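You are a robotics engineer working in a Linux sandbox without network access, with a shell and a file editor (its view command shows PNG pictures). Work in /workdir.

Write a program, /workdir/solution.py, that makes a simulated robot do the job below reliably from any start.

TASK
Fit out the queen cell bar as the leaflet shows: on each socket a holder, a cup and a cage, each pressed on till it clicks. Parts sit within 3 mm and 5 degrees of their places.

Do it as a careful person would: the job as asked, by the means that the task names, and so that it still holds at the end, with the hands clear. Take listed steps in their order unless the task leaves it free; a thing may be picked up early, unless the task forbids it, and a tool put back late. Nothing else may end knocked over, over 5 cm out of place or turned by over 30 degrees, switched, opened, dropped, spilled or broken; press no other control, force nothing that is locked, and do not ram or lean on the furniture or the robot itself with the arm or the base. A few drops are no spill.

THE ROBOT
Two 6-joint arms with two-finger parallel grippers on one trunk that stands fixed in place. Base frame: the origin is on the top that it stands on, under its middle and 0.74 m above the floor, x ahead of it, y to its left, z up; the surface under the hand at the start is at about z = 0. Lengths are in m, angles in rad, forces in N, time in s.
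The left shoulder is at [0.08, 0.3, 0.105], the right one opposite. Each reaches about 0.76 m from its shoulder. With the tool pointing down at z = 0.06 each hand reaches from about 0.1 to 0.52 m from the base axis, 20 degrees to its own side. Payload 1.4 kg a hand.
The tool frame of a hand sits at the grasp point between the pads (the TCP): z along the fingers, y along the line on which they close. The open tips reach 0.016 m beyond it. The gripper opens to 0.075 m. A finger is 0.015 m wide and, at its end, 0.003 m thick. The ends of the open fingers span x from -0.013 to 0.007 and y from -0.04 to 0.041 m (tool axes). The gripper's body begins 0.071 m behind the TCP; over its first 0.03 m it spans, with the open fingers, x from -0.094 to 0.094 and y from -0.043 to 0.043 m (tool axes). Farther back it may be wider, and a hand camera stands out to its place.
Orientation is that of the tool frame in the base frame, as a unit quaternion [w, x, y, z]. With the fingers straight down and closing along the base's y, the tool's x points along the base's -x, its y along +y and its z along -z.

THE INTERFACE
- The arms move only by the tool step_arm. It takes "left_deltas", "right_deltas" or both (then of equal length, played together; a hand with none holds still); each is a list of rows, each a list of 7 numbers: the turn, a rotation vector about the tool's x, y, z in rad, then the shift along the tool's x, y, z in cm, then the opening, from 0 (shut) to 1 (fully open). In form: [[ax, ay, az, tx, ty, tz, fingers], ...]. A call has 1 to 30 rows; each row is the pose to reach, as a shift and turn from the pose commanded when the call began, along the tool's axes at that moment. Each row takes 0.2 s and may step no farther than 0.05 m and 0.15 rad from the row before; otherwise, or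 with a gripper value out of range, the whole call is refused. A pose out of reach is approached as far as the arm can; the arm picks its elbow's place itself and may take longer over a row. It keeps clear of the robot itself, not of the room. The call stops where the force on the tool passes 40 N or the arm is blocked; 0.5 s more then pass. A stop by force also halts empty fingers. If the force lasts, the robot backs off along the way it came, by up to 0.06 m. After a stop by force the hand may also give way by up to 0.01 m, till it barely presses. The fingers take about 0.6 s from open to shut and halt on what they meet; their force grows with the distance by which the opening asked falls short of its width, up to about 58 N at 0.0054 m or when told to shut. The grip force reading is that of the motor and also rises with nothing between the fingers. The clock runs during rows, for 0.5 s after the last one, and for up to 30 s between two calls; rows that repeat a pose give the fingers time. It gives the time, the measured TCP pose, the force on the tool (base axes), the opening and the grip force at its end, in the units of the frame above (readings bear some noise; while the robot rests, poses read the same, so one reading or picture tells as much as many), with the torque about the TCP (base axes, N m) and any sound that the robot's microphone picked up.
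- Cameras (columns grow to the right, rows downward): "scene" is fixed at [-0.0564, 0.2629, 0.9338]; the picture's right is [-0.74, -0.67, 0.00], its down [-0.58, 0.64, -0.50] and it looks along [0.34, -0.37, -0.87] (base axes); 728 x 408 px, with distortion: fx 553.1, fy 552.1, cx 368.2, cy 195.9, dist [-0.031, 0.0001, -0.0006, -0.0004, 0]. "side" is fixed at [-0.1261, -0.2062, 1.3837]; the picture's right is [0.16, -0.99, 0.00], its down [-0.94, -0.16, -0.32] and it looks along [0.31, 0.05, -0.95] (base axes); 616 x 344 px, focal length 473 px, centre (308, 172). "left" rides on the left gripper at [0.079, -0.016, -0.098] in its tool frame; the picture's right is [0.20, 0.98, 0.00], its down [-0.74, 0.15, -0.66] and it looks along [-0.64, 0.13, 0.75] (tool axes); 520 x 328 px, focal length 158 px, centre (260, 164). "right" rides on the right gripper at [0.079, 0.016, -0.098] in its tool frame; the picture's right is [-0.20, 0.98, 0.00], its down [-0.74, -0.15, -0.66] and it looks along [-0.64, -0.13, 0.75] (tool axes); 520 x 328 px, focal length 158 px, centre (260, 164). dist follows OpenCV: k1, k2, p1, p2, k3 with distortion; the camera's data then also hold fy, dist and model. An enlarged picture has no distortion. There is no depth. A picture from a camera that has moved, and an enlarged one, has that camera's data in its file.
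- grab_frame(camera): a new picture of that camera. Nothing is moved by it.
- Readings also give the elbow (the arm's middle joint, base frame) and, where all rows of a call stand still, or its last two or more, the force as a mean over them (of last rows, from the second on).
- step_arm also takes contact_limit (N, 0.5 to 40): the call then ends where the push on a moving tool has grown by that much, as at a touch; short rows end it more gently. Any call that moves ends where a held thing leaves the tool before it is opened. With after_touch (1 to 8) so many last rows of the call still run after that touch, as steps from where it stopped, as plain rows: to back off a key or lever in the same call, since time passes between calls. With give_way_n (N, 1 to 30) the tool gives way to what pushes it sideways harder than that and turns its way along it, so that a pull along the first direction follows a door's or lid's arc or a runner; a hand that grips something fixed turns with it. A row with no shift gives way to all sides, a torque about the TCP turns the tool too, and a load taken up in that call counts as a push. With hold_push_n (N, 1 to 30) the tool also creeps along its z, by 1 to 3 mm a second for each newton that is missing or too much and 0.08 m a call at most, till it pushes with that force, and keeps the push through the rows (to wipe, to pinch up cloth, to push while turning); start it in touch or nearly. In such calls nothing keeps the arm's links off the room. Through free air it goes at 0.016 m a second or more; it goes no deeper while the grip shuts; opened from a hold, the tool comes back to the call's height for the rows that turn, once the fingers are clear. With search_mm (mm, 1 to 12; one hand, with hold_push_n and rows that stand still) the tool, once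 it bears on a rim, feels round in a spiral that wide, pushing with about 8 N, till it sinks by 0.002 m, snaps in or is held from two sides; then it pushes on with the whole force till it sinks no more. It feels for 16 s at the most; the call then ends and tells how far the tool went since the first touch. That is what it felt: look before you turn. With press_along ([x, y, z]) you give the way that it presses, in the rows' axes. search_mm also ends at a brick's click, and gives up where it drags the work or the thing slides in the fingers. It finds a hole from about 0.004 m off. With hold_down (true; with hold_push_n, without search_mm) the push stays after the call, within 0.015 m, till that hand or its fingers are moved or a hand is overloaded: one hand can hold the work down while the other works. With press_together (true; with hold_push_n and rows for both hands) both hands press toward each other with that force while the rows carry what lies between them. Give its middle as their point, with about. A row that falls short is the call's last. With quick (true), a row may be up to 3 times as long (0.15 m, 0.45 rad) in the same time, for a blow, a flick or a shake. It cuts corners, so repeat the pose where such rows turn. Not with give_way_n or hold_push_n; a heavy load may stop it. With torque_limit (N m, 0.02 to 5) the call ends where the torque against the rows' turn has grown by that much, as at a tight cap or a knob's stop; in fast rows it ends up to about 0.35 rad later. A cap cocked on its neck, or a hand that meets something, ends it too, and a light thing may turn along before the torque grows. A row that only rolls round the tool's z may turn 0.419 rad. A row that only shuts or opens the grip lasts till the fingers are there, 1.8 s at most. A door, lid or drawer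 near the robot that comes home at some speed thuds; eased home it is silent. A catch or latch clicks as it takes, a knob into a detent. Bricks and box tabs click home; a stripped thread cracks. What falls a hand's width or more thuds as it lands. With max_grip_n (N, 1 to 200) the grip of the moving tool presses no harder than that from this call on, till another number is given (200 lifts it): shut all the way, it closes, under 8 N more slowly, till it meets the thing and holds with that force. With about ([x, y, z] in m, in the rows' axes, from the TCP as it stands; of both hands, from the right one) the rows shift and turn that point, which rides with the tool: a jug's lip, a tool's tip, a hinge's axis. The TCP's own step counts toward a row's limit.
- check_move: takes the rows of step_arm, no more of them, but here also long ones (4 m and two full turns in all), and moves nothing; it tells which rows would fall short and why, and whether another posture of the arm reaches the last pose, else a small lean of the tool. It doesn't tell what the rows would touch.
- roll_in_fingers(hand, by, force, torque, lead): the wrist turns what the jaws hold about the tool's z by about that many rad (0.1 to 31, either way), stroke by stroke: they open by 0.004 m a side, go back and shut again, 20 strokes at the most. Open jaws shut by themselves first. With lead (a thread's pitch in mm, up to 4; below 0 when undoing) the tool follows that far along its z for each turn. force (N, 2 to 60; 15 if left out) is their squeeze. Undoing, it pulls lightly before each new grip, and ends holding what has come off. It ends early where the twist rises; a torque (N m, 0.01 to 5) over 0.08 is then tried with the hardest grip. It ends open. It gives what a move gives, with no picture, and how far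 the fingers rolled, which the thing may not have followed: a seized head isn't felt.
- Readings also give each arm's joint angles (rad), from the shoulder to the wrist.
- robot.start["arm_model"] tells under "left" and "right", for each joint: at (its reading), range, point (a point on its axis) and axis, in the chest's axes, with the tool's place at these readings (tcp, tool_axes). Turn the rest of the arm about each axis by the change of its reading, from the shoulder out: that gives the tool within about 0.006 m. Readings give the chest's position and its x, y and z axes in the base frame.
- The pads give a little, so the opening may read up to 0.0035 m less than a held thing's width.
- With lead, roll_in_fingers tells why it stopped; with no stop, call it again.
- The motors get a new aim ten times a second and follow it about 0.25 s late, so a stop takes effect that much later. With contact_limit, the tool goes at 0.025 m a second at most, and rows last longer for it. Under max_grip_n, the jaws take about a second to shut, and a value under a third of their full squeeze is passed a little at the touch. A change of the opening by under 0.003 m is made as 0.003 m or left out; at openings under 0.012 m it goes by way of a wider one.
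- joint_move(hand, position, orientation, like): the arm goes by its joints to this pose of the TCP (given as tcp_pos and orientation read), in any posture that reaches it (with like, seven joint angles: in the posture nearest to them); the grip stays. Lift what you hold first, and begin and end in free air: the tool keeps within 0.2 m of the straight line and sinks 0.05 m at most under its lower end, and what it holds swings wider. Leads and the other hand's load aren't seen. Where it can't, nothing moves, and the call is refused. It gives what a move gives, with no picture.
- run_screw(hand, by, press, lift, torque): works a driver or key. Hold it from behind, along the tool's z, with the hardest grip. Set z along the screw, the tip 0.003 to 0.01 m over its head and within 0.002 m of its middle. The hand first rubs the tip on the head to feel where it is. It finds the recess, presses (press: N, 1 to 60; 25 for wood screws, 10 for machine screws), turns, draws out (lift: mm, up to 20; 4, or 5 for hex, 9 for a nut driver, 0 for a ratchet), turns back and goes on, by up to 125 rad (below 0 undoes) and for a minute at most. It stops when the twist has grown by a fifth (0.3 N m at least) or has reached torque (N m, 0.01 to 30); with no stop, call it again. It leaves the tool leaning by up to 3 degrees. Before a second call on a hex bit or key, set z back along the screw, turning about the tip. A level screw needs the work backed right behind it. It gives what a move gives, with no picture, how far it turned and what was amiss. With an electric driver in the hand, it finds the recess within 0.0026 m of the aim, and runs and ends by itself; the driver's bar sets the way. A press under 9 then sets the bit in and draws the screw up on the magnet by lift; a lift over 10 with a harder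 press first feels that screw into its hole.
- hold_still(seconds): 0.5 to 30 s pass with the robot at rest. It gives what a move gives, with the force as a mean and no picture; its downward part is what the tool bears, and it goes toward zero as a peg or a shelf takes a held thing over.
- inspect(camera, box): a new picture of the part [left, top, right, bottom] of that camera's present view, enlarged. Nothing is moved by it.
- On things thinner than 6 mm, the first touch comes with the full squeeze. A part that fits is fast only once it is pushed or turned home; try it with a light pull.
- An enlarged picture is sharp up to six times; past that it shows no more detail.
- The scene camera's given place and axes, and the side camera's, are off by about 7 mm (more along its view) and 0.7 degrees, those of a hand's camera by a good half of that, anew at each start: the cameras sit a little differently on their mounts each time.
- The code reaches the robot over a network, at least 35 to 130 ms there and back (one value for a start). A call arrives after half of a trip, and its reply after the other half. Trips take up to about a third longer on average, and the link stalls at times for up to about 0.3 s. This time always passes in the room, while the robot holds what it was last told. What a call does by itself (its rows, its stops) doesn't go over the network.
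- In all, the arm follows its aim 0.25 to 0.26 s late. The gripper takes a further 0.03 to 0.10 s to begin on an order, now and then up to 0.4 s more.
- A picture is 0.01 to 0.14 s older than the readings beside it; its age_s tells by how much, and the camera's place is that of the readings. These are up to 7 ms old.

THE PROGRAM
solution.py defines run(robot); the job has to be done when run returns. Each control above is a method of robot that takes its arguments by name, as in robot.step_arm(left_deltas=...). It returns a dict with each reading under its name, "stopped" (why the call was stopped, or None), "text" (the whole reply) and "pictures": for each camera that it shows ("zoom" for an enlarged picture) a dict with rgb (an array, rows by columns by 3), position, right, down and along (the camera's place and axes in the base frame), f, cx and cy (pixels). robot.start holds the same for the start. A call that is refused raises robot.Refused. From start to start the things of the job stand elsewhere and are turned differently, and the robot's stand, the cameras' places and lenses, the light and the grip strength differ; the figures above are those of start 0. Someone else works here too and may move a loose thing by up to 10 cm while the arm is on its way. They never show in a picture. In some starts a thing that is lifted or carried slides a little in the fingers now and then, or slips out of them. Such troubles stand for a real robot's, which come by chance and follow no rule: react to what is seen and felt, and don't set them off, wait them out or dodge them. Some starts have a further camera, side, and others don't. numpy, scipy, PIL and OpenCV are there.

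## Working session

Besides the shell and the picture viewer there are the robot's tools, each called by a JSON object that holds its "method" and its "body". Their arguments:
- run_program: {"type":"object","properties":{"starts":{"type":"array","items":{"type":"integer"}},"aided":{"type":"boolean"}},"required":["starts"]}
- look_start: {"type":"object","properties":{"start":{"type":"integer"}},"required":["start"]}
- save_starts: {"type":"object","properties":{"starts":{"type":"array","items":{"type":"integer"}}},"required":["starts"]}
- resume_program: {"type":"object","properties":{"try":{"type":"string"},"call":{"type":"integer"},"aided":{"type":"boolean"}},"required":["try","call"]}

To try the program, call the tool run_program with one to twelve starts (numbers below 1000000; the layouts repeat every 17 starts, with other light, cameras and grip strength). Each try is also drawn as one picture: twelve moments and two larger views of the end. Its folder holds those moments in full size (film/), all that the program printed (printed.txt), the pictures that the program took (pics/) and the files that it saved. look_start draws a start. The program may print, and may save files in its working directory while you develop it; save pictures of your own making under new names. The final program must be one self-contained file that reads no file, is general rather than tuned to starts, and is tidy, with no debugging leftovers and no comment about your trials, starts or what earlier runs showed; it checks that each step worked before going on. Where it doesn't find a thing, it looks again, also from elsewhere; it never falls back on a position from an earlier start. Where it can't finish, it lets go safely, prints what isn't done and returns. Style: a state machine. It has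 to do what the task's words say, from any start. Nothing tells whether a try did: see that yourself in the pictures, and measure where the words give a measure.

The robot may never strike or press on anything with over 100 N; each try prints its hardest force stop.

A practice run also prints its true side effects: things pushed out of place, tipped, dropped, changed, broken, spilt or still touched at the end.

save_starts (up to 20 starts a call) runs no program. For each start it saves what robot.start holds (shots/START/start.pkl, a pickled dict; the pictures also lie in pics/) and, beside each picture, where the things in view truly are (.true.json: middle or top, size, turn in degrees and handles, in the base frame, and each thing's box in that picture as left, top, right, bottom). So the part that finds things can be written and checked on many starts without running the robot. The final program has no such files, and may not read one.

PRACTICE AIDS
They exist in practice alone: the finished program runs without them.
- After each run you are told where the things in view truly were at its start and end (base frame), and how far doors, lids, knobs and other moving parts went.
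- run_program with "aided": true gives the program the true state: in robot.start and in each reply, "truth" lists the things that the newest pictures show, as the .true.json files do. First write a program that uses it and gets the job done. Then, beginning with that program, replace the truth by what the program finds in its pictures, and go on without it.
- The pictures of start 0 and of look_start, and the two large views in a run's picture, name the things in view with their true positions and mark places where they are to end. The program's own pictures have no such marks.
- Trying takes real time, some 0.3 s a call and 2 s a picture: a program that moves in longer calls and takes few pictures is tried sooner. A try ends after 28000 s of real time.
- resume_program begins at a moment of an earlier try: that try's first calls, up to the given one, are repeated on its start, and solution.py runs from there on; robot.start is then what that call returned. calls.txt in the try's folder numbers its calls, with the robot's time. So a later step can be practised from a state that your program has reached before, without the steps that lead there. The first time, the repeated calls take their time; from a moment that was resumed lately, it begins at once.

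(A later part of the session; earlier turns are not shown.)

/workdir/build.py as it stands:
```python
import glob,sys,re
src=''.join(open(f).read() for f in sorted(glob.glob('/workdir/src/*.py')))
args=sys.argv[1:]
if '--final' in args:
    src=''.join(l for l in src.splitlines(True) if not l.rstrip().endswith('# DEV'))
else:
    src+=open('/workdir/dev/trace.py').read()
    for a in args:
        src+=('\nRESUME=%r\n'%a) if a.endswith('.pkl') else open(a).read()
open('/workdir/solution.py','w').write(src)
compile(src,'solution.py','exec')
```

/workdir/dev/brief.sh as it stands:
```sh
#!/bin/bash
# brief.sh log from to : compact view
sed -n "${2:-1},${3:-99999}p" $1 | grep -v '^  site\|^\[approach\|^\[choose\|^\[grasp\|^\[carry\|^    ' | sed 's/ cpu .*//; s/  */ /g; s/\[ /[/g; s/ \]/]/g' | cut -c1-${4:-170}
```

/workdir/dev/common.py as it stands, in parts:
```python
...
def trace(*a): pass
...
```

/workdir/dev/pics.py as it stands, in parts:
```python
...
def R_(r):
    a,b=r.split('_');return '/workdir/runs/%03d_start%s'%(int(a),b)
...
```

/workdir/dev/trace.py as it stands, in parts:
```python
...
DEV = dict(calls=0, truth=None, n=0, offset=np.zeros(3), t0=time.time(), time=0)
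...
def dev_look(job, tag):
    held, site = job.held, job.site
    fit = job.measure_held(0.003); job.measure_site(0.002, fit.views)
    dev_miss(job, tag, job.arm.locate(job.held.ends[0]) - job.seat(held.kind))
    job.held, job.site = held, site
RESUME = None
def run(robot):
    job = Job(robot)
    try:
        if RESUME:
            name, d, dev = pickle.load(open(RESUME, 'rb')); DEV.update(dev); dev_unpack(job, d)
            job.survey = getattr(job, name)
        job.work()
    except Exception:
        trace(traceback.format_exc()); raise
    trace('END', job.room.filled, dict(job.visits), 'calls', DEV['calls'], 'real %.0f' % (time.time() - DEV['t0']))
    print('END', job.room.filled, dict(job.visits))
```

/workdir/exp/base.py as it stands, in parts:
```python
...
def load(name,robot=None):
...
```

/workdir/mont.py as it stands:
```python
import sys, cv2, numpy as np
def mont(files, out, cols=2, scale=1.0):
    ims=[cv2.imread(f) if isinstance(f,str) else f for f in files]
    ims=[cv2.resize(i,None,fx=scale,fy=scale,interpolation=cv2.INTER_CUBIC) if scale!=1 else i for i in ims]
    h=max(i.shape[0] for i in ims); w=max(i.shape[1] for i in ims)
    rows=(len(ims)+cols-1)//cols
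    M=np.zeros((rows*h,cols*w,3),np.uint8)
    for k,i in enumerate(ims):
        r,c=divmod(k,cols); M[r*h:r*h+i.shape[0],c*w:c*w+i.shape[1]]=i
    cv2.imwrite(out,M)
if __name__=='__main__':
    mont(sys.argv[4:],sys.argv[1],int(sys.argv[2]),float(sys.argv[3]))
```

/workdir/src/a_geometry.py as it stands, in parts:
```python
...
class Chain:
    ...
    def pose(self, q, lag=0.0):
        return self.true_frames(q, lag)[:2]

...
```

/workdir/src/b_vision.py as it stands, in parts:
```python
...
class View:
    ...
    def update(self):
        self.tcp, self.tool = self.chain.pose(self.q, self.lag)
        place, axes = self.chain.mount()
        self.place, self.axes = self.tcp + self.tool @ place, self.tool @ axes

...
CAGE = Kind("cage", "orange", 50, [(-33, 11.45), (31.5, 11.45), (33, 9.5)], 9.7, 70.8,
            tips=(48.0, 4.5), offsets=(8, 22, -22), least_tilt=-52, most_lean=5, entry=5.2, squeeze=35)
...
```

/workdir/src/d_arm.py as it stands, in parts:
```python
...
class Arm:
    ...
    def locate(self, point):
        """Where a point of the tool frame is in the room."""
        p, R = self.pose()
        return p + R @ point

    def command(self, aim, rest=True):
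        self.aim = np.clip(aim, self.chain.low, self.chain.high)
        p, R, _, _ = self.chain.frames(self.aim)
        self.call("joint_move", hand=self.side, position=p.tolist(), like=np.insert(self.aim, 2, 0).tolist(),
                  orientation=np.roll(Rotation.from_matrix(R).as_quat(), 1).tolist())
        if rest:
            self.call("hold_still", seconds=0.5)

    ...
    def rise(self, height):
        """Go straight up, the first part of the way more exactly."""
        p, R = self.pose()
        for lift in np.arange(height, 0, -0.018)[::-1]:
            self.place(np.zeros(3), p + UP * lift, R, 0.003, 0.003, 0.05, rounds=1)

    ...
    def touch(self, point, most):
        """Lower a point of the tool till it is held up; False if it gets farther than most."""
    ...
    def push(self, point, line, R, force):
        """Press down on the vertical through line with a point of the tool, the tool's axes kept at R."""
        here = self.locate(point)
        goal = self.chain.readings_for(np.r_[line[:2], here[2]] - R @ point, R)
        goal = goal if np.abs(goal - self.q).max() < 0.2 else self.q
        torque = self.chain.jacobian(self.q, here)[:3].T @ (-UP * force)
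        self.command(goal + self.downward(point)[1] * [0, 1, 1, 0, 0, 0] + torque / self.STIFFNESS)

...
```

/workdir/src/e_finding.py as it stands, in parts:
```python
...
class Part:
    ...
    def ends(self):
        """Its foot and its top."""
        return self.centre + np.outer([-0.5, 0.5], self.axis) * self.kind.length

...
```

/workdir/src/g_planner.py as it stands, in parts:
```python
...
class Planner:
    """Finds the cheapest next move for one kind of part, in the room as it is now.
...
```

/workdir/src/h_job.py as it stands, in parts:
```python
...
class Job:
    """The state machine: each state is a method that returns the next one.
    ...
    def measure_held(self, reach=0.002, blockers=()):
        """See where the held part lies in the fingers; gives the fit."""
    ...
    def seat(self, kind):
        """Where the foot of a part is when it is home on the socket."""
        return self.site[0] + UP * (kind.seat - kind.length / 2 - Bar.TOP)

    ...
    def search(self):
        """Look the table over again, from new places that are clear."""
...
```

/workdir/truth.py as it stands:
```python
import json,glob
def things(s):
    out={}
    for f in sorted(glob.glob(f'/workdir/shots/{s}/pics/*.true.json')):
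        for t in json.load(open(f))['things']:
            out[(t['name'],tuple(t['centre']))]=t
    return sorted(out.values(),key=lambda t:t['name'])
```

```bash
cd /workdir; dev/brief.sh runs/012_start7/log.txt 778 935 190 | grep -v "follow\|held #"; echo ......; grep -n "heard" runs/012_start7/log.txt | head -40
```

```text
 >seated cup miss [-0.43 -0.17 2.1] cam [-1. -0.01] TRUE [-0. 0. 0.] tilt 0
 PLAN cage [139.3 40.6 12.49] [0.84 -0.54 -0.01] r p[152. 32. 22.] b327 t44 l0 g35 c2.2 sNone
 seen #284 [139.76 40.78 13.9] moved [0.46 0.18 1.41] turned 180 ev 0.07 was 0.48 face [-1. 34.99 0.14] TRUE-est [1.88 -1.27 -1.9] tilt 90
 grip True 0.0215 want [-4.17 -0. 17.48] seen [-4.67 1.48 18.29]
 PLAN cage [-3.52 0.17 18.58] [0.73 0. -0.69] r p[146. -12. 48.] b135 t-47 l0 g35 c3.4 sNone
[set_down] call 2778 t 2268
 touch [0. -2.09 -2.11 -2.28] [-0.3, -1.4, 5.2]
 PLAN cage [135.07 -1.08 33.] [0. 0. 1.] r p[136. -1. 64.] b150 t-0 l0 g35 c0.0 sNone
 seen #290 [133.46 -1.69 35.6] moved [-1.61 -0.62 2.6] turned 1 ev 0.73 was 0.42 face [1. 33.95 0.04] TRUE-est [2.18 -2.8 -2.6] tilt 0
 grip True 0.0222 want [0.5 -0. 31.5] seen [-0.64 -0.32 31.95]
 PLAN cage [-0.79 0.15 32.27] [-0.02 -0.01 -1.] r p[238. 56. 103.] b0 t1 l0 g35 c0.7 s4
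[align] call 2831 t 2317
 >align cage miss [-1.45 -0.26 14.36] centre [-1.08 -0.19 14.36] tilt 1.1 cam [1. 0.] TRUE [-2. -0. 14.2] tilt 1
 >align cage miss [-1.14 -0.71 7.86] centre [-0.89 -0.57 7.86] tilt 1.2 cam [1. 0.] TRUE [-1. -1. 7.2] tilt 1
 >align cage miss [-1.52 0.81 9.47] centre [-1.28 0.81 9.46] tilt 1.0 cam [1. -0.01] TRUE [-2. 1. 9.2] tilt 1
 >align cage miss [-0.25 0.31 9.6] centre [-0.1 0.37 9.6] tilt 1.4 cam [1. -0.02] TRUE [-1. -0. 9.2] tilt 0
[press] call 2866 t 2343
 NO touch [0. -0.79 -5.01 -8.46 -9.21]
 >touched cage miss [-0.14 -0.25 0.19] centre [-0.31 -0.18 0.19] tilt 1.9 cam [1. -0.01] TRUE [-0. -0. 0.2] tilt 0
 push 10 [-1.67 -0.44 -1.08] [0.6, 1.2, 9.8] 0
 push 15 [-2.1 -0.27 -1.66] [0.1, 2.6, 17.4] 0
 push 20 [-2.98 -1.52 -3.97] [1.2, 1.3, 20.5] 0
 push 25 [-3.58 -2.46 -9.06] [-0.6, 0.4, 22.7] 0
 push 30 [-3.75 -2.94 -15.21] [0.5, 2.7, 28.3] 0
 >stuck cage miss [-2.98 -0.7 -6.11] centre [-1.38 -0.25 -6.15] tilt 3.0 cam [1. -0.01] TRUE [-0. -1. -0.8] tilt 0
 PLAN cage [-0.83 0.11 25.66] [-0.02 -0.01 -1.] r p[238. 56. 96.] b0 t1 l0 g35 c0.6 s4
[align] call 2898 t 2370
 >align cage miss [-0.9 -1.2 16.2] centre [-0.52 -0.96 16.2] tilt 1.3 cam [1. -0.] TRUE [-1. -1. 15.2] tilt 1
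 >align cage miss [-0.85 -0.24 7.31] centre [-0.9 -0.05 7.31] tilt 1.6 cam [1. 0.01] TRUE [-1. -0. 7.2] tilt 0
 >align cage miss [-1.02 -0.55 7.2] centre [-1.15 -0.38 7.2] tilt 1.8 cam [1. 0.] TRUE [-1. -1. 7.2] tilt 0
 >align cage miss [-0.48 -0.62 7.6] centre [-0.69 -0.44 7.6] tilt 2.0 cam [1. 0.] TRUE [-1. -1. 7.2] tilt 0
 >align cage miss [-2.21 0.62 8.23] centre [-2.15 0.7 8.23] tilt 1.3 cam [1. 0.] TRUE [-2. -0. 8.2] tilt 0
[press] call 2935 t 2397
 touch [0. -3.12 -3.87 -4.35] [1.8, 6.2, 7.3]
 >touched cage miss [-2.28 0.15 5.73] centre [-2.42 0.14 5.73] tilt 1.7 cam [1. 0.] TRUE [-2. -0. 5.2] tilt 0
 push 10 [-1.88 -0.05 2.97] [0.1, 2.9, 11.6] 0
 push 15 [-2.02 -0.46 2.43] [-0.9, 3.1, 17.2] 0
 push 20 [-2.74 -2.41 1.09] [-1.1, 0.7, 20.1] 0
 push 25 [-3.64 -2.49 -1.17] [-0.6, 1.2, 24.9] 0
 push 30 [-5.19 -3.46 -5.27] [-1.8, 1.8, 30.1] 0
 >stuck cage miss [-2.26 0.08 2.32] centre [-3.41 0.81 2.29] tilt 3.6 cam [1. 0.] TRUE [-2. -1. 4.2] tilt 3
 PLAN cage [-0.02 0.03 25.54] [-0.07 -0.01 -1.] r p[234. 56. 96.] b180 t4 l0 g35 c0.7 s4
[align] call 2972 t 2429
 >align cage miss [-0.44 -0.24 18.84] centre [-0.1 -0.15 18.84] tilt 1.3 cam [-1. -0.] TRUE [-2. -0. 18.2] tilt 1
 >align cage miss [-1.38 -0.48 6.25] centre [-1.03 -0.41 6.25] tilt 1.4 cam [-1. 0.] TRUE [-2. -0. 6.2] tilt 1
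 >align cage miss [-0.73 0.17 7.25] centre [-0.42 0.12 7.25] tilt 1.1 cam [-1. -0.] TRUE [-2. 1. 7.2] tilt 1
 >align cage miss [-0.38 0.42 7.87] centre [-0.17 0.36 7.87] tilt 1.0 cam [-1. 0.] TRUE [-1. 1. 7.2] tilt 1
[press] call 3001 t 2450
 touch [0. -2.64 -5.68 -7.16 -7.5] [3.2, 6.0, 5.3]
 >touched cage miss [-0.11 0.04 0.83] centre [0.04 -0.19 0.83] tilt 0.7 cam [-1. 0.] TRUE [-1. -0. 0.2] tilt 1
 push 10 [0.14 -0.67 -0.82] [-0.2, 0.3, 8.9] 0
 push 15 [-0.2 -1.28 -2.05] [-1.0, -0.3, 14.6] 0
 push 20 [0.09 -0.76 -2.08] [-0.8, -0.5, 20.3] 0
 push 25 [-0.57 -2.85 -4.54] [-1.0, -1.1, 24.1] 0
 push 30 [-0.71 -3.11 -8.19] [0.3, 3.3, 30.7] 0
 >stuck cage miss [-1.12 -3.23 -8.5] centre [-0.72 -2.77 -8.5] tilt 2.0 cam [-1. -0.] TRUE [-1. -0. -0.8] tilt 1
 PLAN cage [0.43 0.13 25.19] [-0.07 -0.01 -1.] r p[235. 55. 96.] b180 t4 l0 g35 c0.7 s4
[align] call 3035 t 2479
 >align cage miss [0.76 -0.18 16.63] centre [0.99 -0.23 16.63] tilt 1.0 cam [-1. 0.] TRUE [-0. -0. 16.2] tilt 1
 >align cage miss [0.63 -0.24 8.68] centre [0.83 -0.14 8.68] tilt 1.2 cam [-1. 0.] TRUE [-0. -0. 8.2] tilt 1
 >align cage miss [-0.65 0.39 8.62] centre [-0.3 0.45 8.62] tilt 1.3 cam [-1. 0.] TRUE [-1. 1. 8.2] tilt 1
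 >align cage miss [-0.29 0.13 8.62] centre [-0.07 0.23 8.62] tilt 1.2 cam [-1. 0.] TRUE [-1. 1. 8.2] tilt 1
[press] call 3058 t 2494
 touch [0. -3.5 -6.52 -7.8 -8.61 -8.48] [3.7, 6.5, 6.3]
 >touched cage miss [-0.05 -0.04 0.53] centre [0.28 -0.3 0.53] tilt 0.7 cam [-1. 0.] TRUE [-1. -0. 0.2] tilt 1
 push 10 [-1.12 -0.48 -0.95] [-1.8, -3.5, 7.1] 0
 push 15 [-0.83 0.04 -0.98] [-0.2, 1.2, 15.3] 0
 push 20 [-1.47 0.05 -2.52] [-1.7, -3.2, 18.7] 0
 push 25 [-2.47 -1.7 -4.17] [-1.2, -0.9, 24.6] 0
 push 30 [-2.65 -2.02 -8.2] [-1.6, 0.9, 29.1] 0
 >stuck cage miss [-2.11 -2.76 -8.68] centre [-1.45 -2.25 -8.69] tilt 2.2 cam [-1. 0.] TRUE [-1. -0. -0.8] tilt 1
 PLAN cage [0.33 0.11 25.36] [-0.07 -0. -1.] r p[137. 53. 58.] b150 t4 l0 g35 c3.4 sNone
[set_down] call 3095 t 2526
 touch [0. -1.41 -1.66 -1.63] [1.7, 3.3, 10.6]
......
47:  * joint_move heard: snap None
84:  * hold_still heard: snap None
121:  * joint_move heard: snap None
158:  * joint_move heard: snap None
203:  * joint_move heard: snap None
413:  * joint_move heard: snap None
501:  * joint_move heard: snap None
623:  * joint_move heard: snap None
697:  * joint_move heard: snap None
769:  * joint_move heard: snap None
3617:  * joint_move heard: snap None
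3697:  * joint_move heard: snap None
3811:  * joint_move heard: snap None
```

```bash
cd /workdir; grep -n "PLAN cage.* s2$" runs/012_start7/log.txt | head -3; grep -o "tilt 1[0-9][0-9]" runs/012_start*/log.txt | sort | uniq -c | sort -rn | head; tail -5 runs/012_start7/calls.txt; cat runs/012_start7/printed.txt | tail
```

```text
3309:  PLAN cage [ 1.37 -0.01 32.04] [-0.01  0.01 -1.  ] l p[238. 168. 103.] b180 t1 l0 g35 c0.1 s2
3334:  PLAN cage [ 1.48 -0.02 26.1 ] [-0.01  0.   -1.  ] l p[238. 168.  97.] b180 t1 l0 g35 c0.0 s2
3439:  PLAN cage [ 0.8   0.02 31.24] [-0.03 -0.   -1.  ] l p[237. 168. 102.] b180 t2 l0 g35 c0.1 s2
     20 runs/012_start1/log.txt:tilt 121
     13 runs/012_start1/log.txt:tilt 180
      4 runs/012_start4/log.txt:tilt 180
      4 runs/012_start0/log.txt:tilt 122
      3 runs/012_start1/log.txt:tilt 113
      2 runs/012_start1/log.txt:tilt 179
9986 8224.2 s hold_still
9987 8225.4 s joint_move
9988 8226.5 s joint_move
9989 8227.7 s joint_move
9990 8228.8 s hold_still
Not done: no cage on sockets [3, 5].
END [3 3 2 3 2] {'survey': 1, 'choose': 77, 'approach': 69, 'grasp': 49, 'carry': 141, 'align': 100, 'press': 100, 'release': 13, 'search': 8, 'set_down': 33, 'recover': 6}
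```

```bash
cd /workdir/dev; python3 pics.py 12_7 151 283 183 219 251 -r c3; cp ../v/a.png ../v/b.png; python3 pics.py 12_7 91 53 71 17 35 -r c3
```

```text
(no output)
```

View /workdir/v/b.png

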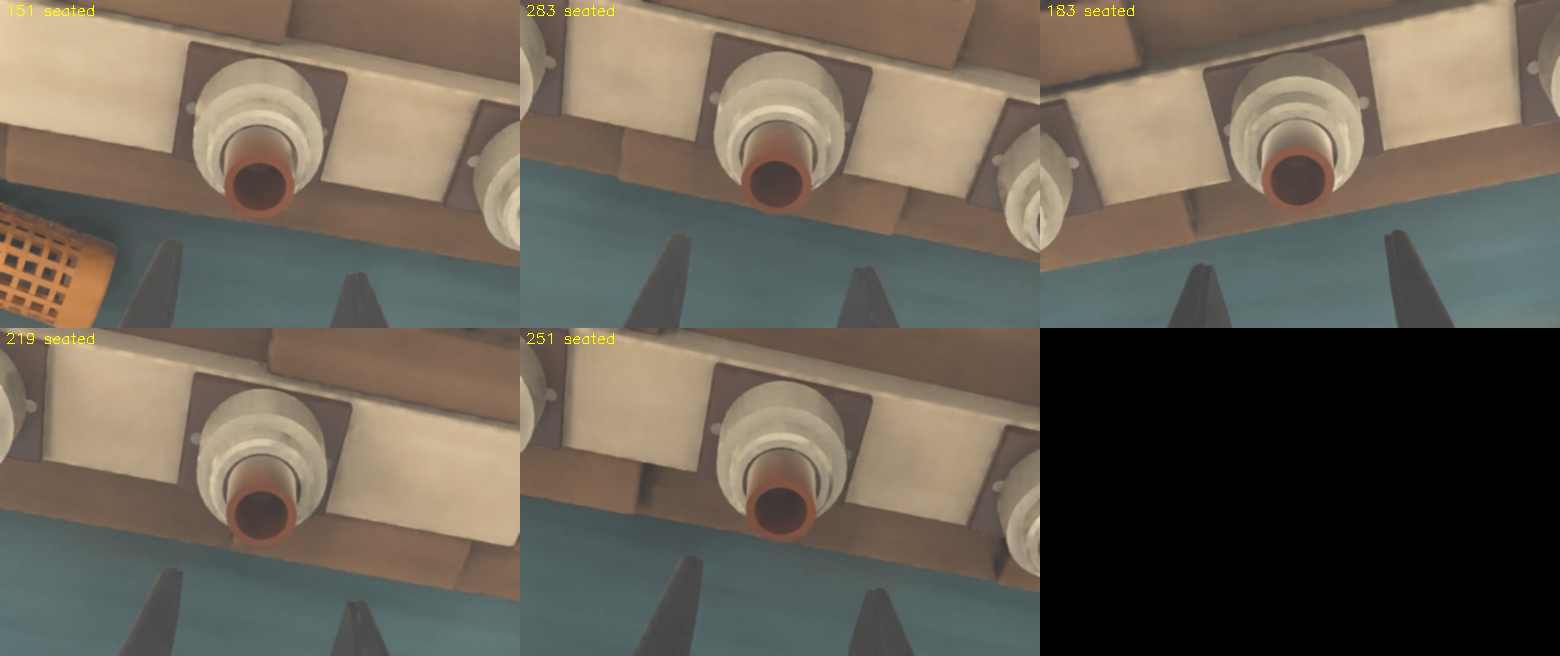

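View /workdir/v/a.png

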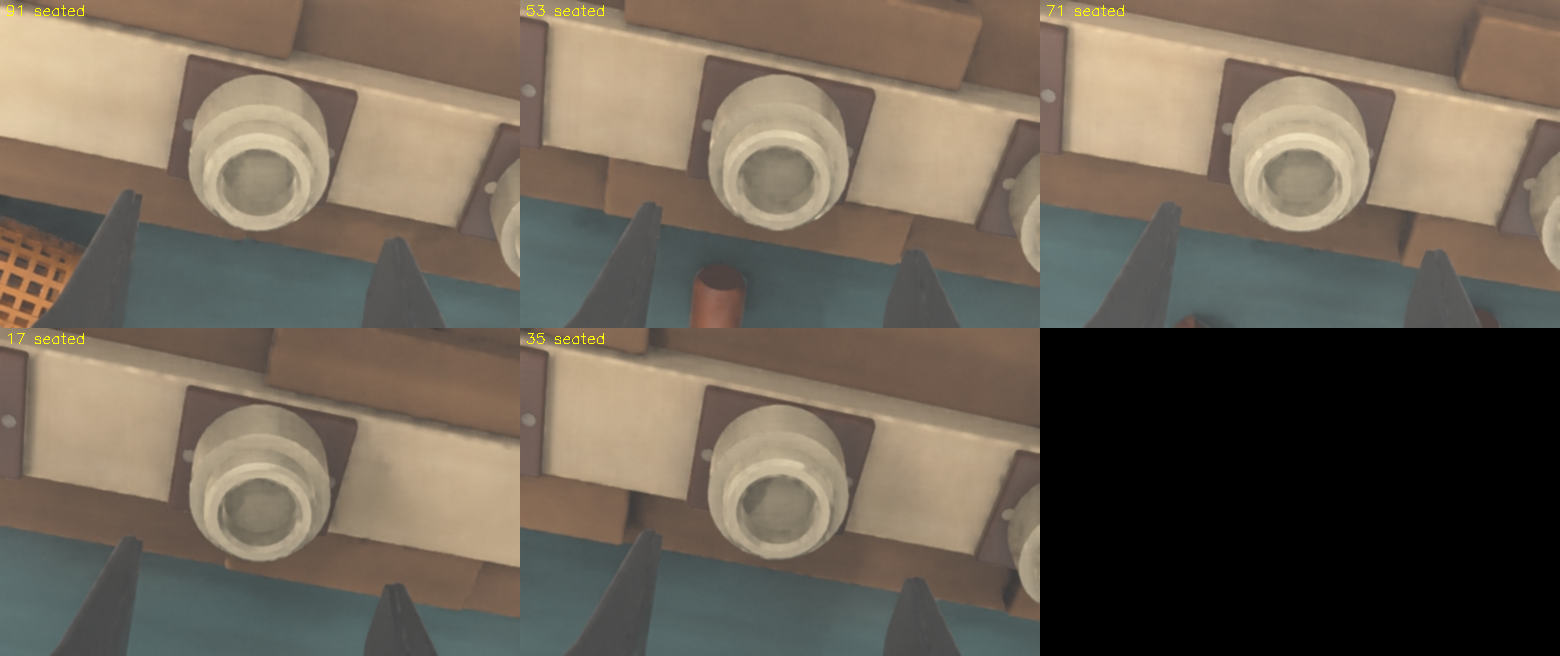

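```bash
cd /workdir/dev; cat > t20.py <<'E'
from pics import *
import re
run=R_('12_7')
d=pickle.load(open(f'{run}/dbg/1694.pkl','rb'))
for t in d['truth']: print(t)
E
python3 t20.py; cat common.py | head -40
```

```text
{'name': 'cup holder', 'centre': [0.235, 0.226, 0.035], 'size': [0.024, 0.024, 0.016], 'yaw': -143.0, 'tilt': 1, 'foot_top_z': [0.027, 0.044]}
{'name': 'queen cell cup', 'centre': [0.235, 0.114, 0.045], 'size': [0.012, 0.012, 0.014], 'yaw': 160.0, 'tilt': 0, 'foot_top_z': [0.038, 0.053]}
{'name': 'cell cage', 'centre': [0.235, 0.282, 0.071], 'size': [0.023, 0.023, 0.066], 'yaw': -31.0, 'tilt': 0, 'foot_top_z': [0.038, 0.104]}
{'name': 'cup holder', 'centre': [0.235, 0.17, 0.035], 'size': [0.024, 0.024, 0.016], 'yaw': 38.0, 'tilt': 0, 'foot_top_z': [0.027, 0.044]}
{'name': 'queen cell cup', 'centre': [0.235, 0.17, 0.045], 'size': [0.012, 0.012, 0.014], 'yaw': 134.0, 'tilt': 0, 'foot_top_z': [0.038, 0.053]}
{'name': 'cell cage', 'centre': [0.235, 0.226, 0.071], 'size': [0.023, 0.023, 0.066], 'yaw': 106.0, 'tilt': 0, 'foot_top_z': [0.038, 0.104]}
{'name': 'cup holder', 'centre': [0.235, 0.114, 0.035], 'size': [0.024, 0.024, 0.016], 'yaw': -90.0, 'tilt': 0, 'foot_top_z': [0.027, 0.044]}
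{'name': 'queen cell cup', 'centre': [0.235, 0.282, 0.045], 'size': [0.012, 0.012, 0.014], 'yaw': 87.0, 'tilt': 0, 'foot_top_z': [0.038, 0.053]}
{'name': 'cell cage', 'centre': [0.284, -0.001, 0.011], 'size': [0.023, 0.023, 0.066], 'yaw': 166.0, 'tilt': 90, 'foot_top_z': [-0.005, 0.028]}
{'name': 'cup holder', 'centre': [0.235, 0.058, 0.035], 'size': [0.024, 0.024, 0.016], 'yaw': -113.0, 'tilt': 0, 'foot_top_z': [0.027, 0.044]}
{'name': 'queen cell cup', 'centre': [0.235, 0.226, 0.045], 'size': [0.012, 0.012, 0.014], 'yaw': -14.0, 'tilt': 0, 'foot_top_z': [0.038, 0.053]}
{'name': 'cell cage', 'centre': [0.235, 0.114, 0.071], 'size': [0.023, 0.023, 0.066], 'yaw': 90.0, 'tilt': 0, 'foot_top_z': [0.038, 0.104]}
{'name': 'cup holder', 'centre': [0.235, 0.282, 0.035], 'size': [0.024, 0.024, 0.016], 'yaw': -17.0, 'tilt': 0, 'foot_top_z': [0.027, 0.044]}
{'name': 'queen cell cup', 'centre': [0.235, 0.058, 0.045], 'size': [0.012, 0.012, 0.014], 'yaw': 74.0, 'tilt': 0, 'foot_top_z': [0.038, 0.053]}
{'name': 'cell cage', 'centre': [0.398, -0.222, 0.012], 'size': [0.023, 0.023, 0.066], 'yaw': 108.0, 'tilt': 90, 'foot_top_z': [-0.002, 0.025]}
{'name': 'cell bar', 'centre': [0.235, 0.17, 0.024], 'size': [0.336, 0.024, 0.02], 'yaw': -90.0, 'tilt': 0, 'foot_top_z': [0.014, 0.034]}
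import sys,pickle,time,glob,json; sys.path.insert(0,'/workdir')
from mont import mont
from truth import things
for _f in sorted(glob.glob('/workdir/src/*.py')): exec(compile(open(_f).read(),_f,'exec'))
np.set_printoptions(precision=2,suppress=True,linewidth=200)
def load_survey(s):
    d=pickle.load(open(f'/workdir/runs/007_start{s}/log.pkl','rb'));st=pickle.load(open(f'/workdir/shots/{s}/start.pkl','rb'))
    chains={h:Chain(d['model'][h],np.array(d['chest']),st['pictures'][h]) for h in('right','left')}
    views=[];gv={}
    for h,ch in chains.items():
        white=white_of([st['pictures'][h]['rgb']]+[L['pic']['rgb'] for L in d['log'] if L['hand']==h])
        for L in d['log']:
            if L['hand']!=h: continue
            q=np.array(L['r'][h+'_joint angles'])[Chain.JOINTS]
            views.append(View(L['pic'],white,ch,ch.readings_of(L['pic'],q),np.clip((L['q']-q)/[.003,.008,.01,.008,.008,.008],-1,1),0.))
        gv[h]=[View(p,white,ch,ch.readings_of(p,np.array(r[h+'_joint angles'])[Chain.JOINTS]),0.,r[h+'_finger_gap']) for r,p in d['grip'][h][:2]]
    return chains,views,gv
def draw(view,items,scale=1,crop=None):
    im=np.clip(view.layer('rgb'),0,255).astype(np.uint8)[:,:,::-1]
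    im=cv2.resize(im,None,fx=scale,fy=scale,interpolation=cv2.INTER_CUBIC);U=[]
    for it in items:
        _,uv,n=visible_edges(view,*it);U.append(uv)
        for u in uv: cv2.circle(im,tuple(int(round(x)) for x in (u+.5)*scale-.5),0 if scale<2 else 1,(255,0,255),-1)
    if crop:
        c=((view.project(items[0][1])[0]+.5)*scale).astype(int);im=np.pad(im,((crop,crop),(crop,crop),(0,0)));c=np.clip(c,0,np.array(im.shape[1::-1])-2*crop)
        im=im[c[1]:c[1]+2*crop,c[0]:c[0]+2*crop]
    return np.ascontiguousarray(im)
exec(open('/workdir/exp/base.py').read())
def bgr(v): return np.ascontiguousarray(np.clip(v.layer('rgb'),0,255).astype(np.uint8)[:,:,::-1])
def sheet(run,sel=None,cols=3,scale=1,out='/workdir/v/a.png'):
    d=load(run+'/state.pkl');ims=[]
    for i,(tag,v,k,c,A) in enumerate(d['pics']):
        if sel is not None and i not in sel: continue
        im=draw(v,[(Bar(k) if isinstance(k,int) else {x.name:x for x in KINDS}[k],c,A)])
        cv2.putText(im,'%d %s'%(i,tag),(5,15),0,.5,(0,255,255),1);ims.append(im)
    mont(ims,out,cols,scale);return d
class FakeRobot:
    def __init__(s,n): s.start=pickle.load(open(f'/workdir/shots/{n}/start.pkl','rb'))
def trace(*a): pass
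KN={k.name:k for k in KINDS}
```

```bash
cd /workdir; ls runs/012_start7/ck | sort -n | awk -F. '$1>2600 && $1<2800' | tr '\n' ' '; sed -n 779,783p runs/012_start7/log.txt | cut -c1-150
cat > exp/k1.py <<'E'

TESTS = [((0.284, -0.001), [0, 2]), ((0.398, -0.222), [3, 4]), ((0.358, 0.166), [0, 2, 4, 3, 1]), ((0.135, -0.15), [1, 4, 2, 0, 3])]
W = dict(k=0, j=0, tries=0, part=None)
_init, _grasps = Planner.__init__, Planner.grasps
def init(self, room, kind, shunned):
    _init(self, room, kind, shunned)
    self.sockets = np.array([TESTS[W['k']][1][W['j']]])
    self.detour = 2.0 * np.linalg.norm(self.spots[:, None] - room.sockets[self.sockets], axis=-1).min(1)
Planner.__init__ = init
Planner.grasps = lambda self, arm, part: _grasps(self, arm, part) if part is W['part'] else []
_choose, _set_down, _release = Job.choose, Job.set_down, Job.release
def choose(self):
    if W['k'] >= len(TESTS) or DEV['calls'] > W.setdefault('c0', DEV['calls']) + 1300: return self.finish
    while self.room.filled[TESTS[W['k']][1][W['j']]] == 3: W['j'] += 1
    if W['part'] is None:
        W['part'] = min([p for p in self.room.loose if p.kind is CAGE], key=lambda p: np.linalg.norm(p.centre[:2] - TESTS[W['k']][0]))
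    if W['part'] not in self.room.loose: self.room.loose.append(W['part'])
    self.searched = True
    return _choose(self)
def set_down(self):
    s = _set_down(self); W['part'] = self.room.loose[-1]; return s
def release(self):
    s = _release(self); trace('RESULT CLICK', W['k'], self.stance.socket); W.update(k=W['k'] + 1, j=0, tries=0, part=None); return s
def press(self):
    arm, kind = self.arm, self.held.kind
    foot, clicks, line = self.held.ends[0], arm.clicks, self.seat(kind)
    R = arm.pose()[1]
    arm.touch(foot, kind.entry + 0.006)
    dev_look(self, "touched")
    for force in (10, 15, 20):
        arm.push(foot, line, R, force)
        trace("  push", force, (arm.locate(foot) - line) * 1e3, arm.force, arm.clicks - clicks)
        if arm.clicks > clicks:
            dev_look(self, "clicked")
            return self.release
    dev_look(self, "stuck")
    trace('RESULT none', W['k'], self.stance.socket)
    W['tries'] += 1
    if W['tries'] == 2:
        W['tries'] = 0; W['j'] += 1
        while W['j'] < len(TESTS[W['k']][1]) and self.room.filled[TESTS[W['k']][1][W['j']]] == 3: W['j'] += 1
    arm.command(arm.q)
    arm.rise(self.stance.rise - 0.005)
    if W['j'] >= len(TESTS[W['k']][1]) or DEV['calls'] > W['c0'] + 1300: return None
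    self.measure_held(0.004)
    return self.carry
Job.choose, Job.set_down, Job.release, Job.press = choose, set_down, release, press
E
```

```text
2609.pkl 2623.pkl 2648.pkl 2684.pkl 2744.pkl 2771.pkl 2799.pkl [choose] call 2744 t 2236 cpu 218 mem 278 filled [2 2 2 2 2]
  PLAN cage [139.3   40.6   12.49] [ 0.84 -0.54 -0.01] r p[152.  32.  22.] b327 t44 l0 g35 c2.2 sNone
[approach] call 2744 t 2236 cpu 219 mem 278 filled [2 2 2 2 2]
  seen #284 [139.76  40.78  13.9 ] moved [0.46 0.18 1.41] turned 180 ev 0.07 was 0.48 face [-1.   34.99  0.14] TRUE-est [ 1.88 -1.27 -1.9 ] tilt 90
[grasp] call 2752 t 2245 cpu 220 mem 278 filled [2 2 2 2 2]
```

```bash
cd /workdir; grep -m5 "^    cage" runs/012_start7/log.txt; python3 - <<'E'
import pickle
d=pickle.load(open('/workdir/runs/012_start7/dbg/0284.pkl','rb'))
for t in d['truth']: print(t['name'],t['centre'],t['tilt'])
E
python3 build.py exp/k1.py /workdir/runs/012_start7/ck/2744.pkl
```

```text
    cage [ 397.14 -225.66   10.27] [ 0.96  0.3  -0.  ] ev 1.51 TRUE-est [2.5  0.16 1.73] tilt 90
    cage [358.   166.57  10.91] [-0.13  0.99  0.04] ev 0.04 TRUE-est [ 0.64 -0.07  1.09] tilt 90
    cage [284.68  -4.1   10.89] [0.24 0.97 0.02] ev 0.04 TRUE-est [ 0.96 -0.4   0.11] tilt 90
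    cage [ 135.12 -150.35   13.35] [-0.82  0.57  0.03] ev 1.35 TRUE-est [ 2.52 -0.14 -1.35] tilt 90
    cage [140.47  40.2   12.82] [ 0.82 -0.56 -0.09] ev 0.17 TRUE-est [ 1.17 -0.69 -0.82] tilt 90
cup holder [0.235, 0.226, 0.035] 1
queen cell cup [0.235, 0.114, 0.045] 0
cell cage [0.14, 0.043, 0.012] 90
cup holder [0.235, 0.17, 0.035] 1
queen cell cup [0.235, 0.17, 0.045] 0
cell cage [0.357, 0.17, 0.012] 90
cup holder [0.235, 0.114, 0.035] 0
queen cell cup [0.235, 0.282, 0.045] 0
cell cage [0.284, -0.001, 0.011] 90
cup holder [0.235, 0.058, 0.035] 0
queen cell cup [0.235, 0.226, 0.045] 0
cell cage [0.136, -0.147, 0.012] 90
cup holder [0.235, 0.282, 0.035] 0
queen cell cup [0.235, 0.058, 0.045] 0
cell cage [0.398, -0.222, 0.012] 90
cell bar [0.235, 0.17, 0.024] 0
```

{"method": "resume_program", "body": {"try": "012_start7", "call": 2744, "aided": true}}

```text
start 7: the program crashed; ended at 2236 s after 0 calls; force stops 0; side effects: none; picture: runs/014_start7/film.png
truly, at the start (base frame, m): cup holder middle [0.405, 0.297, 0.008], turned 111.0 degrees; queen cell cup middle [0.431, 0.208, 0.006], turned 27.0 degrees; cell cage middle [0.14, 0.043, 0.012], turned 57.0 degrees; cup holder middle [0.459, 0.375, 0.008], turned -51.0 degrees; queen cell cup middle [0.339, 0.537, 0.006], turned 94.0 degrees; cell cage middle [0.357, 0.17, 0.012], turned -173.0 degrees; cup holder middle [0.46, 0.458, 0.008], turned -165.0 degrees; queen cell cup middle [0.289, 0.167, 0.006], turned -176.0 degrees; cell cage middle [0.284, -0.001, 0.011], turned 166.0 degrees; cup holder middle [0.45, 0.54, 0.008], turned 21.0 degrees; queen cell cup middle [0.263, 0.552, 0.006], turned -127.0 degrees; cell cage middle [0.136, -0.147, 0.012], turned -125.0 degrees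; cup holder middle [0.336, 0.259, 0.008], turned -122.0 degrees; queen cell cup middle [0.303, 0.104, 0.006], turned 57.0 degrees; cell cage middle [0.398, -0.222, 0.012], turned 108.0 degrees; cell bar middle [0.235, 0.17, 0.024], turned -90.0 degrees
truly, at the end (base frame, m): cup holder middle [0.235, 0.226, 0.035], turned -143.0 degrees; queen cell cup middle [0.235, 0.114, 0.045], turned 160.0 degrees; cell cage middle [0.14, 0.043, 0.012], turned 57.0 degrees; cup holder middle [0.235, 0.17, 0.035], turned 39.0 degrees; queen cell cup middle [0.235, 0.17, 0.045], turned 140.0 degrees; cell cage middle [0.357, 0.17, 0.012], turned -173.0 degrees; cup holder middle [0.235, 0.114, 0.035], turned -90.0 degrees; queen cell cup middle [0.235, 0.282, 0.045], turned 87.0 degrees; cell cage middle [0.284, -0.001, 0.011], turned 166.0 degrees; cup holder middle [0.235, 0.058, 0.035], turned -114.0 degrees; queen cell cup middle [0.235, 0.226, 0.045], turned -14.0 degrees; cell cage middle [0.136, -0.147, 0.012], turned -125.0 degrees; cup holder middle [0.235, 0.282, 0.035], turned -17.0 degrees; queen cell cup middle [0.235, 0.058, 0.045], turned 74.0 degrees; cell cage middle [0.398, -0.222, 0.012], turned 108.0 degrees; cell bar middle [0.235, 0.17, 0.024], turned -90.0 degrees
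Traceback (most recent call last):
  File "solution.py", line 2072, in run
    job = Job(robot)
  File "solution.py", line 1595, in __init__
    self.arms = [Arm(robot, side) for side in ("right", "left")]
                 ~~~^^^^^^^^^^^^^
  File "solution.py", line 816, in __init__
    self.lens = start["pictures"][side]
                ~~~~~~~~~~~~~~~~~^^^^^^
KeyError: 'right'
```

```bash
cd /workdir; python3 - <<'E'
s=open('dev/trace.py').read()
s=s.replace("""def run(robot):
    job = Job(robot)
    try:
""","""def run(robot):
    if RESUME:
        robot.start = pickle.load(open(os.path.dirname(RESUME) + '/../start.pkl', 'rb'))
    else:
        pickle.dump(robot.start, open('start.pkl', 'wb'))
    job = Job(robot)
    try:
""")
open('dev/trace.py','w').write(s)
E
cp shots/7/start.pkl runs/012_start7/start.pkl; python3 build.py exp/k1.py /workdir/runs/012_start7/ck/2744.pkl
```

```text
(no output)
```

{"method": "resume_program", "body": {"try": "012_start7", "call": 2744, "aided": true}}

```text
start 7: the program ran to its end; ended at 2593 s after 419 calls; force stops 0; side effects: qc cage2 is still touched; picture: runs/015_start7/film.png
truly, at the start (base frame, m): cup holder middle [0.405, 0.297, 0.008], turned 111.0 degrees; queen cell cup middle [0.431, 0.208, 0.006], turned 27.0 degrees; cell cage middle [0.14, 0.043, 0.012], turned 57.0 degrees; cup holder middle [0.459, 0.375, 0.008], turned -51.0 degrees; queen cell cup middle [0.339, 0.537, 0.006], turned 94.0 degrees; cell cage middle [0.357, 0.17, 0.012], turned -173.0 degrees; cup holder middle [0.46, 0.458, 0.008], turned -165.0 degrees; queen cell cup middle [0.289, 0.167, 0.006], turned -176.0 degrees; cell cage middle [0.284, -0.001, 0.011], turned 166.0 degrees; cup holder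 middle [0.45, 0.54, 0.008], turned 21.0 degrees; queen cell cup middle [0.263, 0.552, 0.006], turned -127.0 degrees; cell cage middle [0.136, -0.147, 0.012], turned -125.0 degrees; cup holder middle [0.336, 0.259, 0.008], turned -122.0 degrees; queen cell cup middle [0.303, 0.104, 0.006], turned 57.0 degrees; cell cage middle [0.398, -0.222, 0.012], turned 108.0 degrees; cell bar middle [0.235, 0.17, 0.024], turned -90.0 degrees
truly, at the end (base frame, m): cup holder middle [0.235, 0.226, 0.035], turned -143.0 degrees; queen cell cup middle [0.235, 0.114, 0.045], turned 160.0 degrees; cell cage middle [0.14, 0.043, 0.012], turned 57.0 degrees; cup holder middle [0.235, 0.17, 0.035], turned 39.0 degrees; queen cell cup middle [0.235, 0.17, 0.045], turned 140.0 degrees; cell cage middle [0.357, 0.17, 0.012], turned -173.0 degrees; cup holder middle [0.235, 0.114, 0.035], turned -90.0 degrees; queen cell cup middle [0.235, 0.282, 0.045], turned 87.0 degrees; cell cage middle [0.232, 0.17, 0.098], turned -26.0 degrees; cup holder middle [0.235, 0.058, 0.035], turned -114.0 degrees; queen cell cup middle [0.235, 0.226, 0.045], turned -14.0 degrees; cell cage middle [0.136, -0.147, 0.012], turned -125.0 degrees; cup holder middle [0.235, 0.282, 0.035], turned -17.0 degrees; queen cell cup middle [0.235, 0.058, 0.045], turned 74.0 degrees; cell cage middle [0.398, -0.222, 0.012], turned 108.0 degrees; cell bar middle [0.235, 0.17, 0.024], turned -90.0 degrees
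Not done: no cage on sockets [1, 2, 3, 4, 5].
END [2 2 2 2 2] {'survey': 1, 'choose': 55, 'approach': 46, 'grasp': 26, 'carry': 31, 'align': 14, 'press': 14, 'release': 10, 'search': 8, 'set_down': 13, 'recover': 1}
```

```bash
cd /workdir; dev/brief.sh runs/015_start7/log.txt 1 999 170 | grep -v "follow\|held #"
```

```text
 PLAN cage [284.34 -9.24 8.91] [-0.17 -0.98 -0.11] l p[286. -0. 21.] b80 t15 l0 g29 c1.9 sNone
 seen #284 [284.25 -6.24 11.68] moved [-0.09 3. 2.77] turned 171 ev 0.02 was 1.36 face [1. 16.4 0.13] TRUE-est [1.39 1.74 -0.68] tilt 90
 grip True 0.0215 want [-5.98 -0. 13.72] seen [-6.46 0.6 14.22]
 PLAN cage [-5.52 -0.25 13.16] [-0.93 -0.01 0.38] l p[390. 342. 22.] b90 t22 l0 g35 c7.6 sNone
[set_down] call 2784 t 2273
 touch [0. -2.96 -4.95 -6.6 -7.21 -7.37] [1.3, 0.9, 7.8]
 PLAN cage [389.15 332.81 11.45] [0. -1. 0.] l p[389. 318. 21.] b270 t44 l0 g35 c0.8 sNone
 seen #290 [388.12 328.07 9.04] moved [-1.03 -4.73 -2.41] turned 179 ev 1.00 was 0.48 face [-1. 35.17 0.45] TRUE-est [-2.48 4.43 1.96] tilt 90
 PLAN cage [388.12 328.07 11.79] [0. 1. 0.01] l p[388. 321. 21.] b270 t-0 l0 g35 c0.0 sNone
 seen #291 [388.02 329.84 10.25] moved [-0.09 1.77 -1.54] turned 1 ev 1.00 was 0.52 face [-1. 9.5 0.45] TRUE-est [-2.39 2.66 0.75] tilt 90
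 grip True 0.0218 want [-7.5 -0. 9.47] seen [-7.17 -2.48 9.28]
 PLAN cage [-8.31 -0.28 9.03] [-1. -0. 0.02] l p[257. 412. 21.] b330 t-0 l0 g35 c7.5 sNone
[set_down] call 2849 t 2334
 touch [0. -2.83 -4.13 -4.04] [-0.4, -0.8, 9.2]
 PLAN cage [250.01 416.61 11.45] [-0.87 0.5 -0.] l p[237. 424. 21.] b150 t44 l0 g35 c0.8 sNone
 seen #297 [247.57 417.35 11.33] moved [-2.44 0.74 -0.12] turned 180 ev 0.09 was 1.50 face [-1. 35.63 0.14] TRUE-est [-2.93 -4.84 0.67] tilt 90
 grip True 0.0215 want [-4.1 0. 17.56] seen [-4.85 -0.98 17.94]
 PLAN cage [-5.48 -0.04 17.76] [0.71 0. -0.7] l p[334. 285. 49.] b270 t-46 l0 g35 c3.5 sNone
[set_down] call 2902 t 2383
 touch [0. -3.65 -5.36 -5.09] [-0.1, 0.1, 4.8]
 PLAN cage [334.37 276.59 33.] [0. 0. 1.] l p[335. 276. 64.] b165 t-0 l0 g35 c0.0 sNone
 seen #303 [331.92 275.6 32.76] moved [-2.46 -0.99 -0.24] turned 1 ev 0.58 was 0.41 face [1. 34.56 0.05] TRUE-est [-2.28 -0.1 0.24] tilt 0
 grip True 0.0218 want [0.5 -0. 31.5] seen [-0.32 -0.35 31.72]
 PLAN cage [0.35 -0.07 32.06] [-0.02 0. -1.] l p[237. 280. 103.] b180 t1 l0 g35 c0.2 s0
[align] call 2949 t 2426
 >align cage miss [-0.11 -0.95 15.99] centre [0.1 -0.82 15.99] tilt 0.8 cam [-1. -0.] TRUE [-1. -1. 15.2] tilt 1
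 >align cage miss [-0.12 -0.05 8.06] centre [0.12 0.1 8.06] tilt 0.7 cam [-1. 0.] TRUE [-1. -0. 8.2] tilt 1
[press] call 2960 t 2432
 touch [0. -3.24 -6.13 -7.89 -8.39 -8.46] [2.8, -0.8, 10.3]
 >touched cage miss [0.17 0.12 -0.25] centre [0.36 0.34 -0.25] tilt 0.7 cam [-1. 0.] TRUE [-2. -0. 0.2] tilt 1
 push 10 [0.05 -0.34 -0.29] [0.3, 0.0, 11.6] 0
 push 15 [-0.29 -0.31 -0.76] [1.1, -1.0, 16.2] 0
 push 20 [-0.77 0.11 -2.15] [0.1, -0.5, 21.8] 0
 >stuck cage miss [0.24 0.08 -0.2] centre [0.8 0.24 -0.21] tilt 0.9 cam [-1. 0.] TRUE [-2. -0. 0.2] tilt 1
RESULT none 0 0
 PLAN cage [0.3 0. 32.18] [-0.03 0. -1.] l p[237. 280. 103.] b180 t1 l0 g35 c0.2 s0
[align] call 2992 t 2459
 >align cage miss [-1.72 0.58 17.48] centre [-1.69 0.55 17.48] tilt 0.7 cam [-1. -0.] TRUE [-3. 1. 16.2] tilt 1
 >align cage miss [0.3 0.25 7.25] centre [0.38 0.27 7.25] tilt 0.8 cam [-1. -0.] TRUE [-1. -0. 7.2] tilt 1
[press] call 3003 t 2465
 touch [0. -2.82 -5.99 -6.92 -7.18] [3.5, -0.5, 8.5]
 >touched cage miss [0.4 0.21 0.2] centre [0.53 0.25 0.2] tilt 0.9 cam [-1. -0.01] TRUE [-1. -0. 0.2] tilt 1
 push 10 [0.16 0.39 0.08] [2.7, -0.1, 12.0] 0
 push 15 [0.08 0.76 -0.25] [1.9, 0.0, 16.8] 0
 push 20 [0.37 0.83 -1.15] [-0.1, -0.1, 23.2] 0
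 >stuck cage miss [0.42 0.15 0.09] centre [0.85 0.13 0.09] tilt 1.0 cam [-1. -0.01] TRUE [-1. -0. 0.2] tilt 1
RESULT none 0 0
 PLAN cage [0.39 0.01 32.1] [-0.03 0. -1.] l p[236. 168. 103.] b180 t2 l0 g35 c0.1 s2
[align] call 3034 t 2491
 >align cage miss [-0.86 0.9 17.78] centre [-0.33 0.85 17.77] tilt 1.2 cam [-1. -0.] TRUE [-2. 1. 15.2] tilt 4
 >align cage miss [-0.73 -0.46 10.75] centre [1.16 0.26 10.69] tilt 3.7 cam [-1. -0.01] TRUE [-1. 0. 6.2] tilt 5
 >align cage miss [-0.64 -0.48 5.97] centre [-1.38 -0.46 5.96] tilt 1.4 cam [-0.99 -0.01] TRUE [-4. -1. 4.2] tilt 8
 >align cage miss [0.47 -0.22 7.9] centre [-0.36 -0.59 7.88] tilt 1.4 cam [-0.99 0.01] TRUE [-3. -1. 6.2] tilt 7
[press] call 3063 t 2512
 touch [0. -2.16 -3.95 -4.44 -4.94] [1.8, -2.9, 11.3]
 >touched cage miss [-1.51 -0.55 5.2] centre [-1.07 -0.5 5.2] tilt 1.0 cam [-0.99 0.01] TRUE [-3. -1. 2.2] tilt 7
 push 10 [-0.61 0.86 2.46] [0.8, 0.0, 12.1] 0
 push 15 [-0.63 0.88 1.96] [1.1, -0.6, 18.4] 0
 push 20 [-1.38 1.08 1.06] [2.0, -0.5, 21.8] 0
 >stuck cage miss [-2.19 -0.56 4.91] centre [-1.02 -0.85 4.88] tilt 2.5 cam [-0.99 0.01] TRUE [-4. 0. 1.2] tilt 7
RESULT none 0 2
 PLAN cage [0.28 0.03 32.38] [-0.04 0. -1.] l p[236. 168. 103.] b180 t2 l0 g35 c0.0 s2
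[align] call 3094 t 2537
 >align cage miss [0.03 0.64 18.96] centre [1.66 1. 18.92] tilt 3.0 cam [-1. -0.] TRUE [-0. 1. 16.2] tilt 3
 >align cage miss [-1.2 -0.58 8.8] centre [0.83 -0.82 8.74] tilt 3.6 cam [-0.99 0.] TRUE [-2. 0. 5.2] tilt 5
 >align cage miss [0.79 -0.23 5.33] centre [-1.69 -0. 5.23] tilt 6.0 cam [-0.99 -0.] TRUE [-4. 0. 4.2] tilt 9
 >align cage miss [-0.75 -0.23 10.88] centre [1.15 0.32 10.82] tilt 3.4 cam [-1. 0.01] TRUE [-2. 0. 7.2] tilt 5
 >align cage miss [-0.57 -0.26 7.16] centre [-1.41 -0.5 7.15] tilt 1.4 cam [-0.99 0.] TRUE [-3. 0. 5.2] tilt 7
[press] call 3139 t 2572
 touch [0. -2.56 -3.08 -3.58] [1.8, -1.3, 10.1]
 >touched cage miss [-1.1 -0.46 4.72] centre [-0.91 -0.5 4.72] tilt 0.4 cam [-0.99 0.] TRUE [-3. 0. 2.2] tilt 7
 push 10 [-1.03 0.14 3.09] [1.5, -1.6, 11.6] 0
 push 15 [-1.17 -0.42 2.43] [0.1, -0.7, 16.9] 0
 push 20 [-1.74 0. 1.74] [1.7, -1.1, 21.0] 0
 >stuck cage miss [-1.62 -0.57 4.18] centre [-0.64 -0.7 4.16] tilt 1.9 cam [-0.99 -0.] TRUE [-4. 0. 1.2] tilt 7
RESULT none 0 2
END [2 2 2 2 2] {'survey': 1, 'choose': 55, 'approach': 46, 'grasp': 26, 'carry': 31, 'align': 14, 'press': 14, 'release': 10, 'search': 8, 'set_down': 13, 'recover': 1} 
```

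```bash
cd /workdir/dev; cat > t21.py <<'E'
import re,pickle,sys,numpy as np
for run in sys.argv[1:]:
    L=open(run+'/log.txt').read().splitlines();last=None;sock=None;rows=[]
    for l in L:
        m=re.search(r'held #(\d+)',l)
        if m: last=int(m.group(1))
        m=re.search(r'PLAN cage.* s(\d)$',l)
        if m: sock=int(m.group(1))
        if '>touched cage' in l or '>stuck cage' in l or '>clicked cage' in l:
            T=pickle.load(open(f'{run}/dbg/{last:04d}.pkl','rb'))['truth']
            C=[t for t in T if t['name']=='cell cage']
            y=.282-.056*sock
            k=min(range(len(C)),key=lambda i:np.hypot(C[i]['centre'][0]-.235,C[i]['centre'][1]-y))
            if 'touched' in l: rows.append([k,len(C),sock,int(C[k]['yaw']),C[k]['tilt'],round(C[k]['centre'][2]*1e3)])
            else: rows[-1]+=['CLICK' if 'clicked' in l else 'no',round(C[k]['centre'][2]*1e3)]
    from collections import defaultdict
    D=defaultdict(list)
    for r in rows: D[(r[0] if r[1]==5 else -1,r[2])].append('%d/%d/%d%s'%(r[3],r[4],r[5],'!' if 'CLICK' in r else ''))
    for k,v in D.items(): print(k,' '.join(v))
E
python3 t21.py ../runs/012_start7 ../runs/015_start7; ls ../v ../start0/pics ../pics | head -40
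```

```text
(0, 4) 149/0/71 150/0/76 -30/1/71 -30/1/71 150/1/71 150/0/76 150/0/71 151/0/71 150/0/76 152/0/71 153/0/71 152/0/71 160/0/71 160/1/71 161/0/71 161/0/71 161/0/71 162/1/77 164/0/76 -16/1/74 -15/2/75 -33/5/72 -18/2/71 -19/2/71 -17/1/71 -34/4/72 -1/2/71 -1/2/71 -1/2/71 -1/2/71 44/1/71 44/1/71 104/1/71 -121/0/71 149/1/71 -16/0/71 -16/0/71 -16/1/76 -106/3/71 -107/2/71 -46/2/71 -46/2/71 0/3/75 59/2/71 60/1/71 59/1/76 105/1/71 105/1/71 165/2/71 -60/1/71 -150/1/71 45/0/71 -150/1/71 46/0/71 0/2/71 61/2/71 -164/1/77 61/2/71 -60/1/71 105/1/71 166/2/71 105/3/77 -60/1/71 30/0/71 46/0/71 31/0/71 31/0/71 167/1/71 166/1/71 166/1/71 166/0/71 -44/1/71 -45/0/71 -45/1/77 165/2/71 -14/2/71 -14/1/71 -15/2/71
(0, 2) 2/1/76 0/7/72 -15/7/72 -31/6/72
(0, 3) 0/1/71 0/1/71
(0, 0) -31/2/72!
(3, 2) 89/1/71
(3, 3) 90/4/72!
(1, 2) 110/1/76 106/2/71
(1, 1) 106/2/72!
(2, 0) -26/1/71 -26/1/71
(2, 2) -27/7/73 -26/7/73
../pics:

../start0/pics:
000_left.json
000_left.png
000_right.json
000_right.png
000_scene.json
000_scene.png
000_side.json
000_side.png

../v:
a.png
b.png
c.png
```

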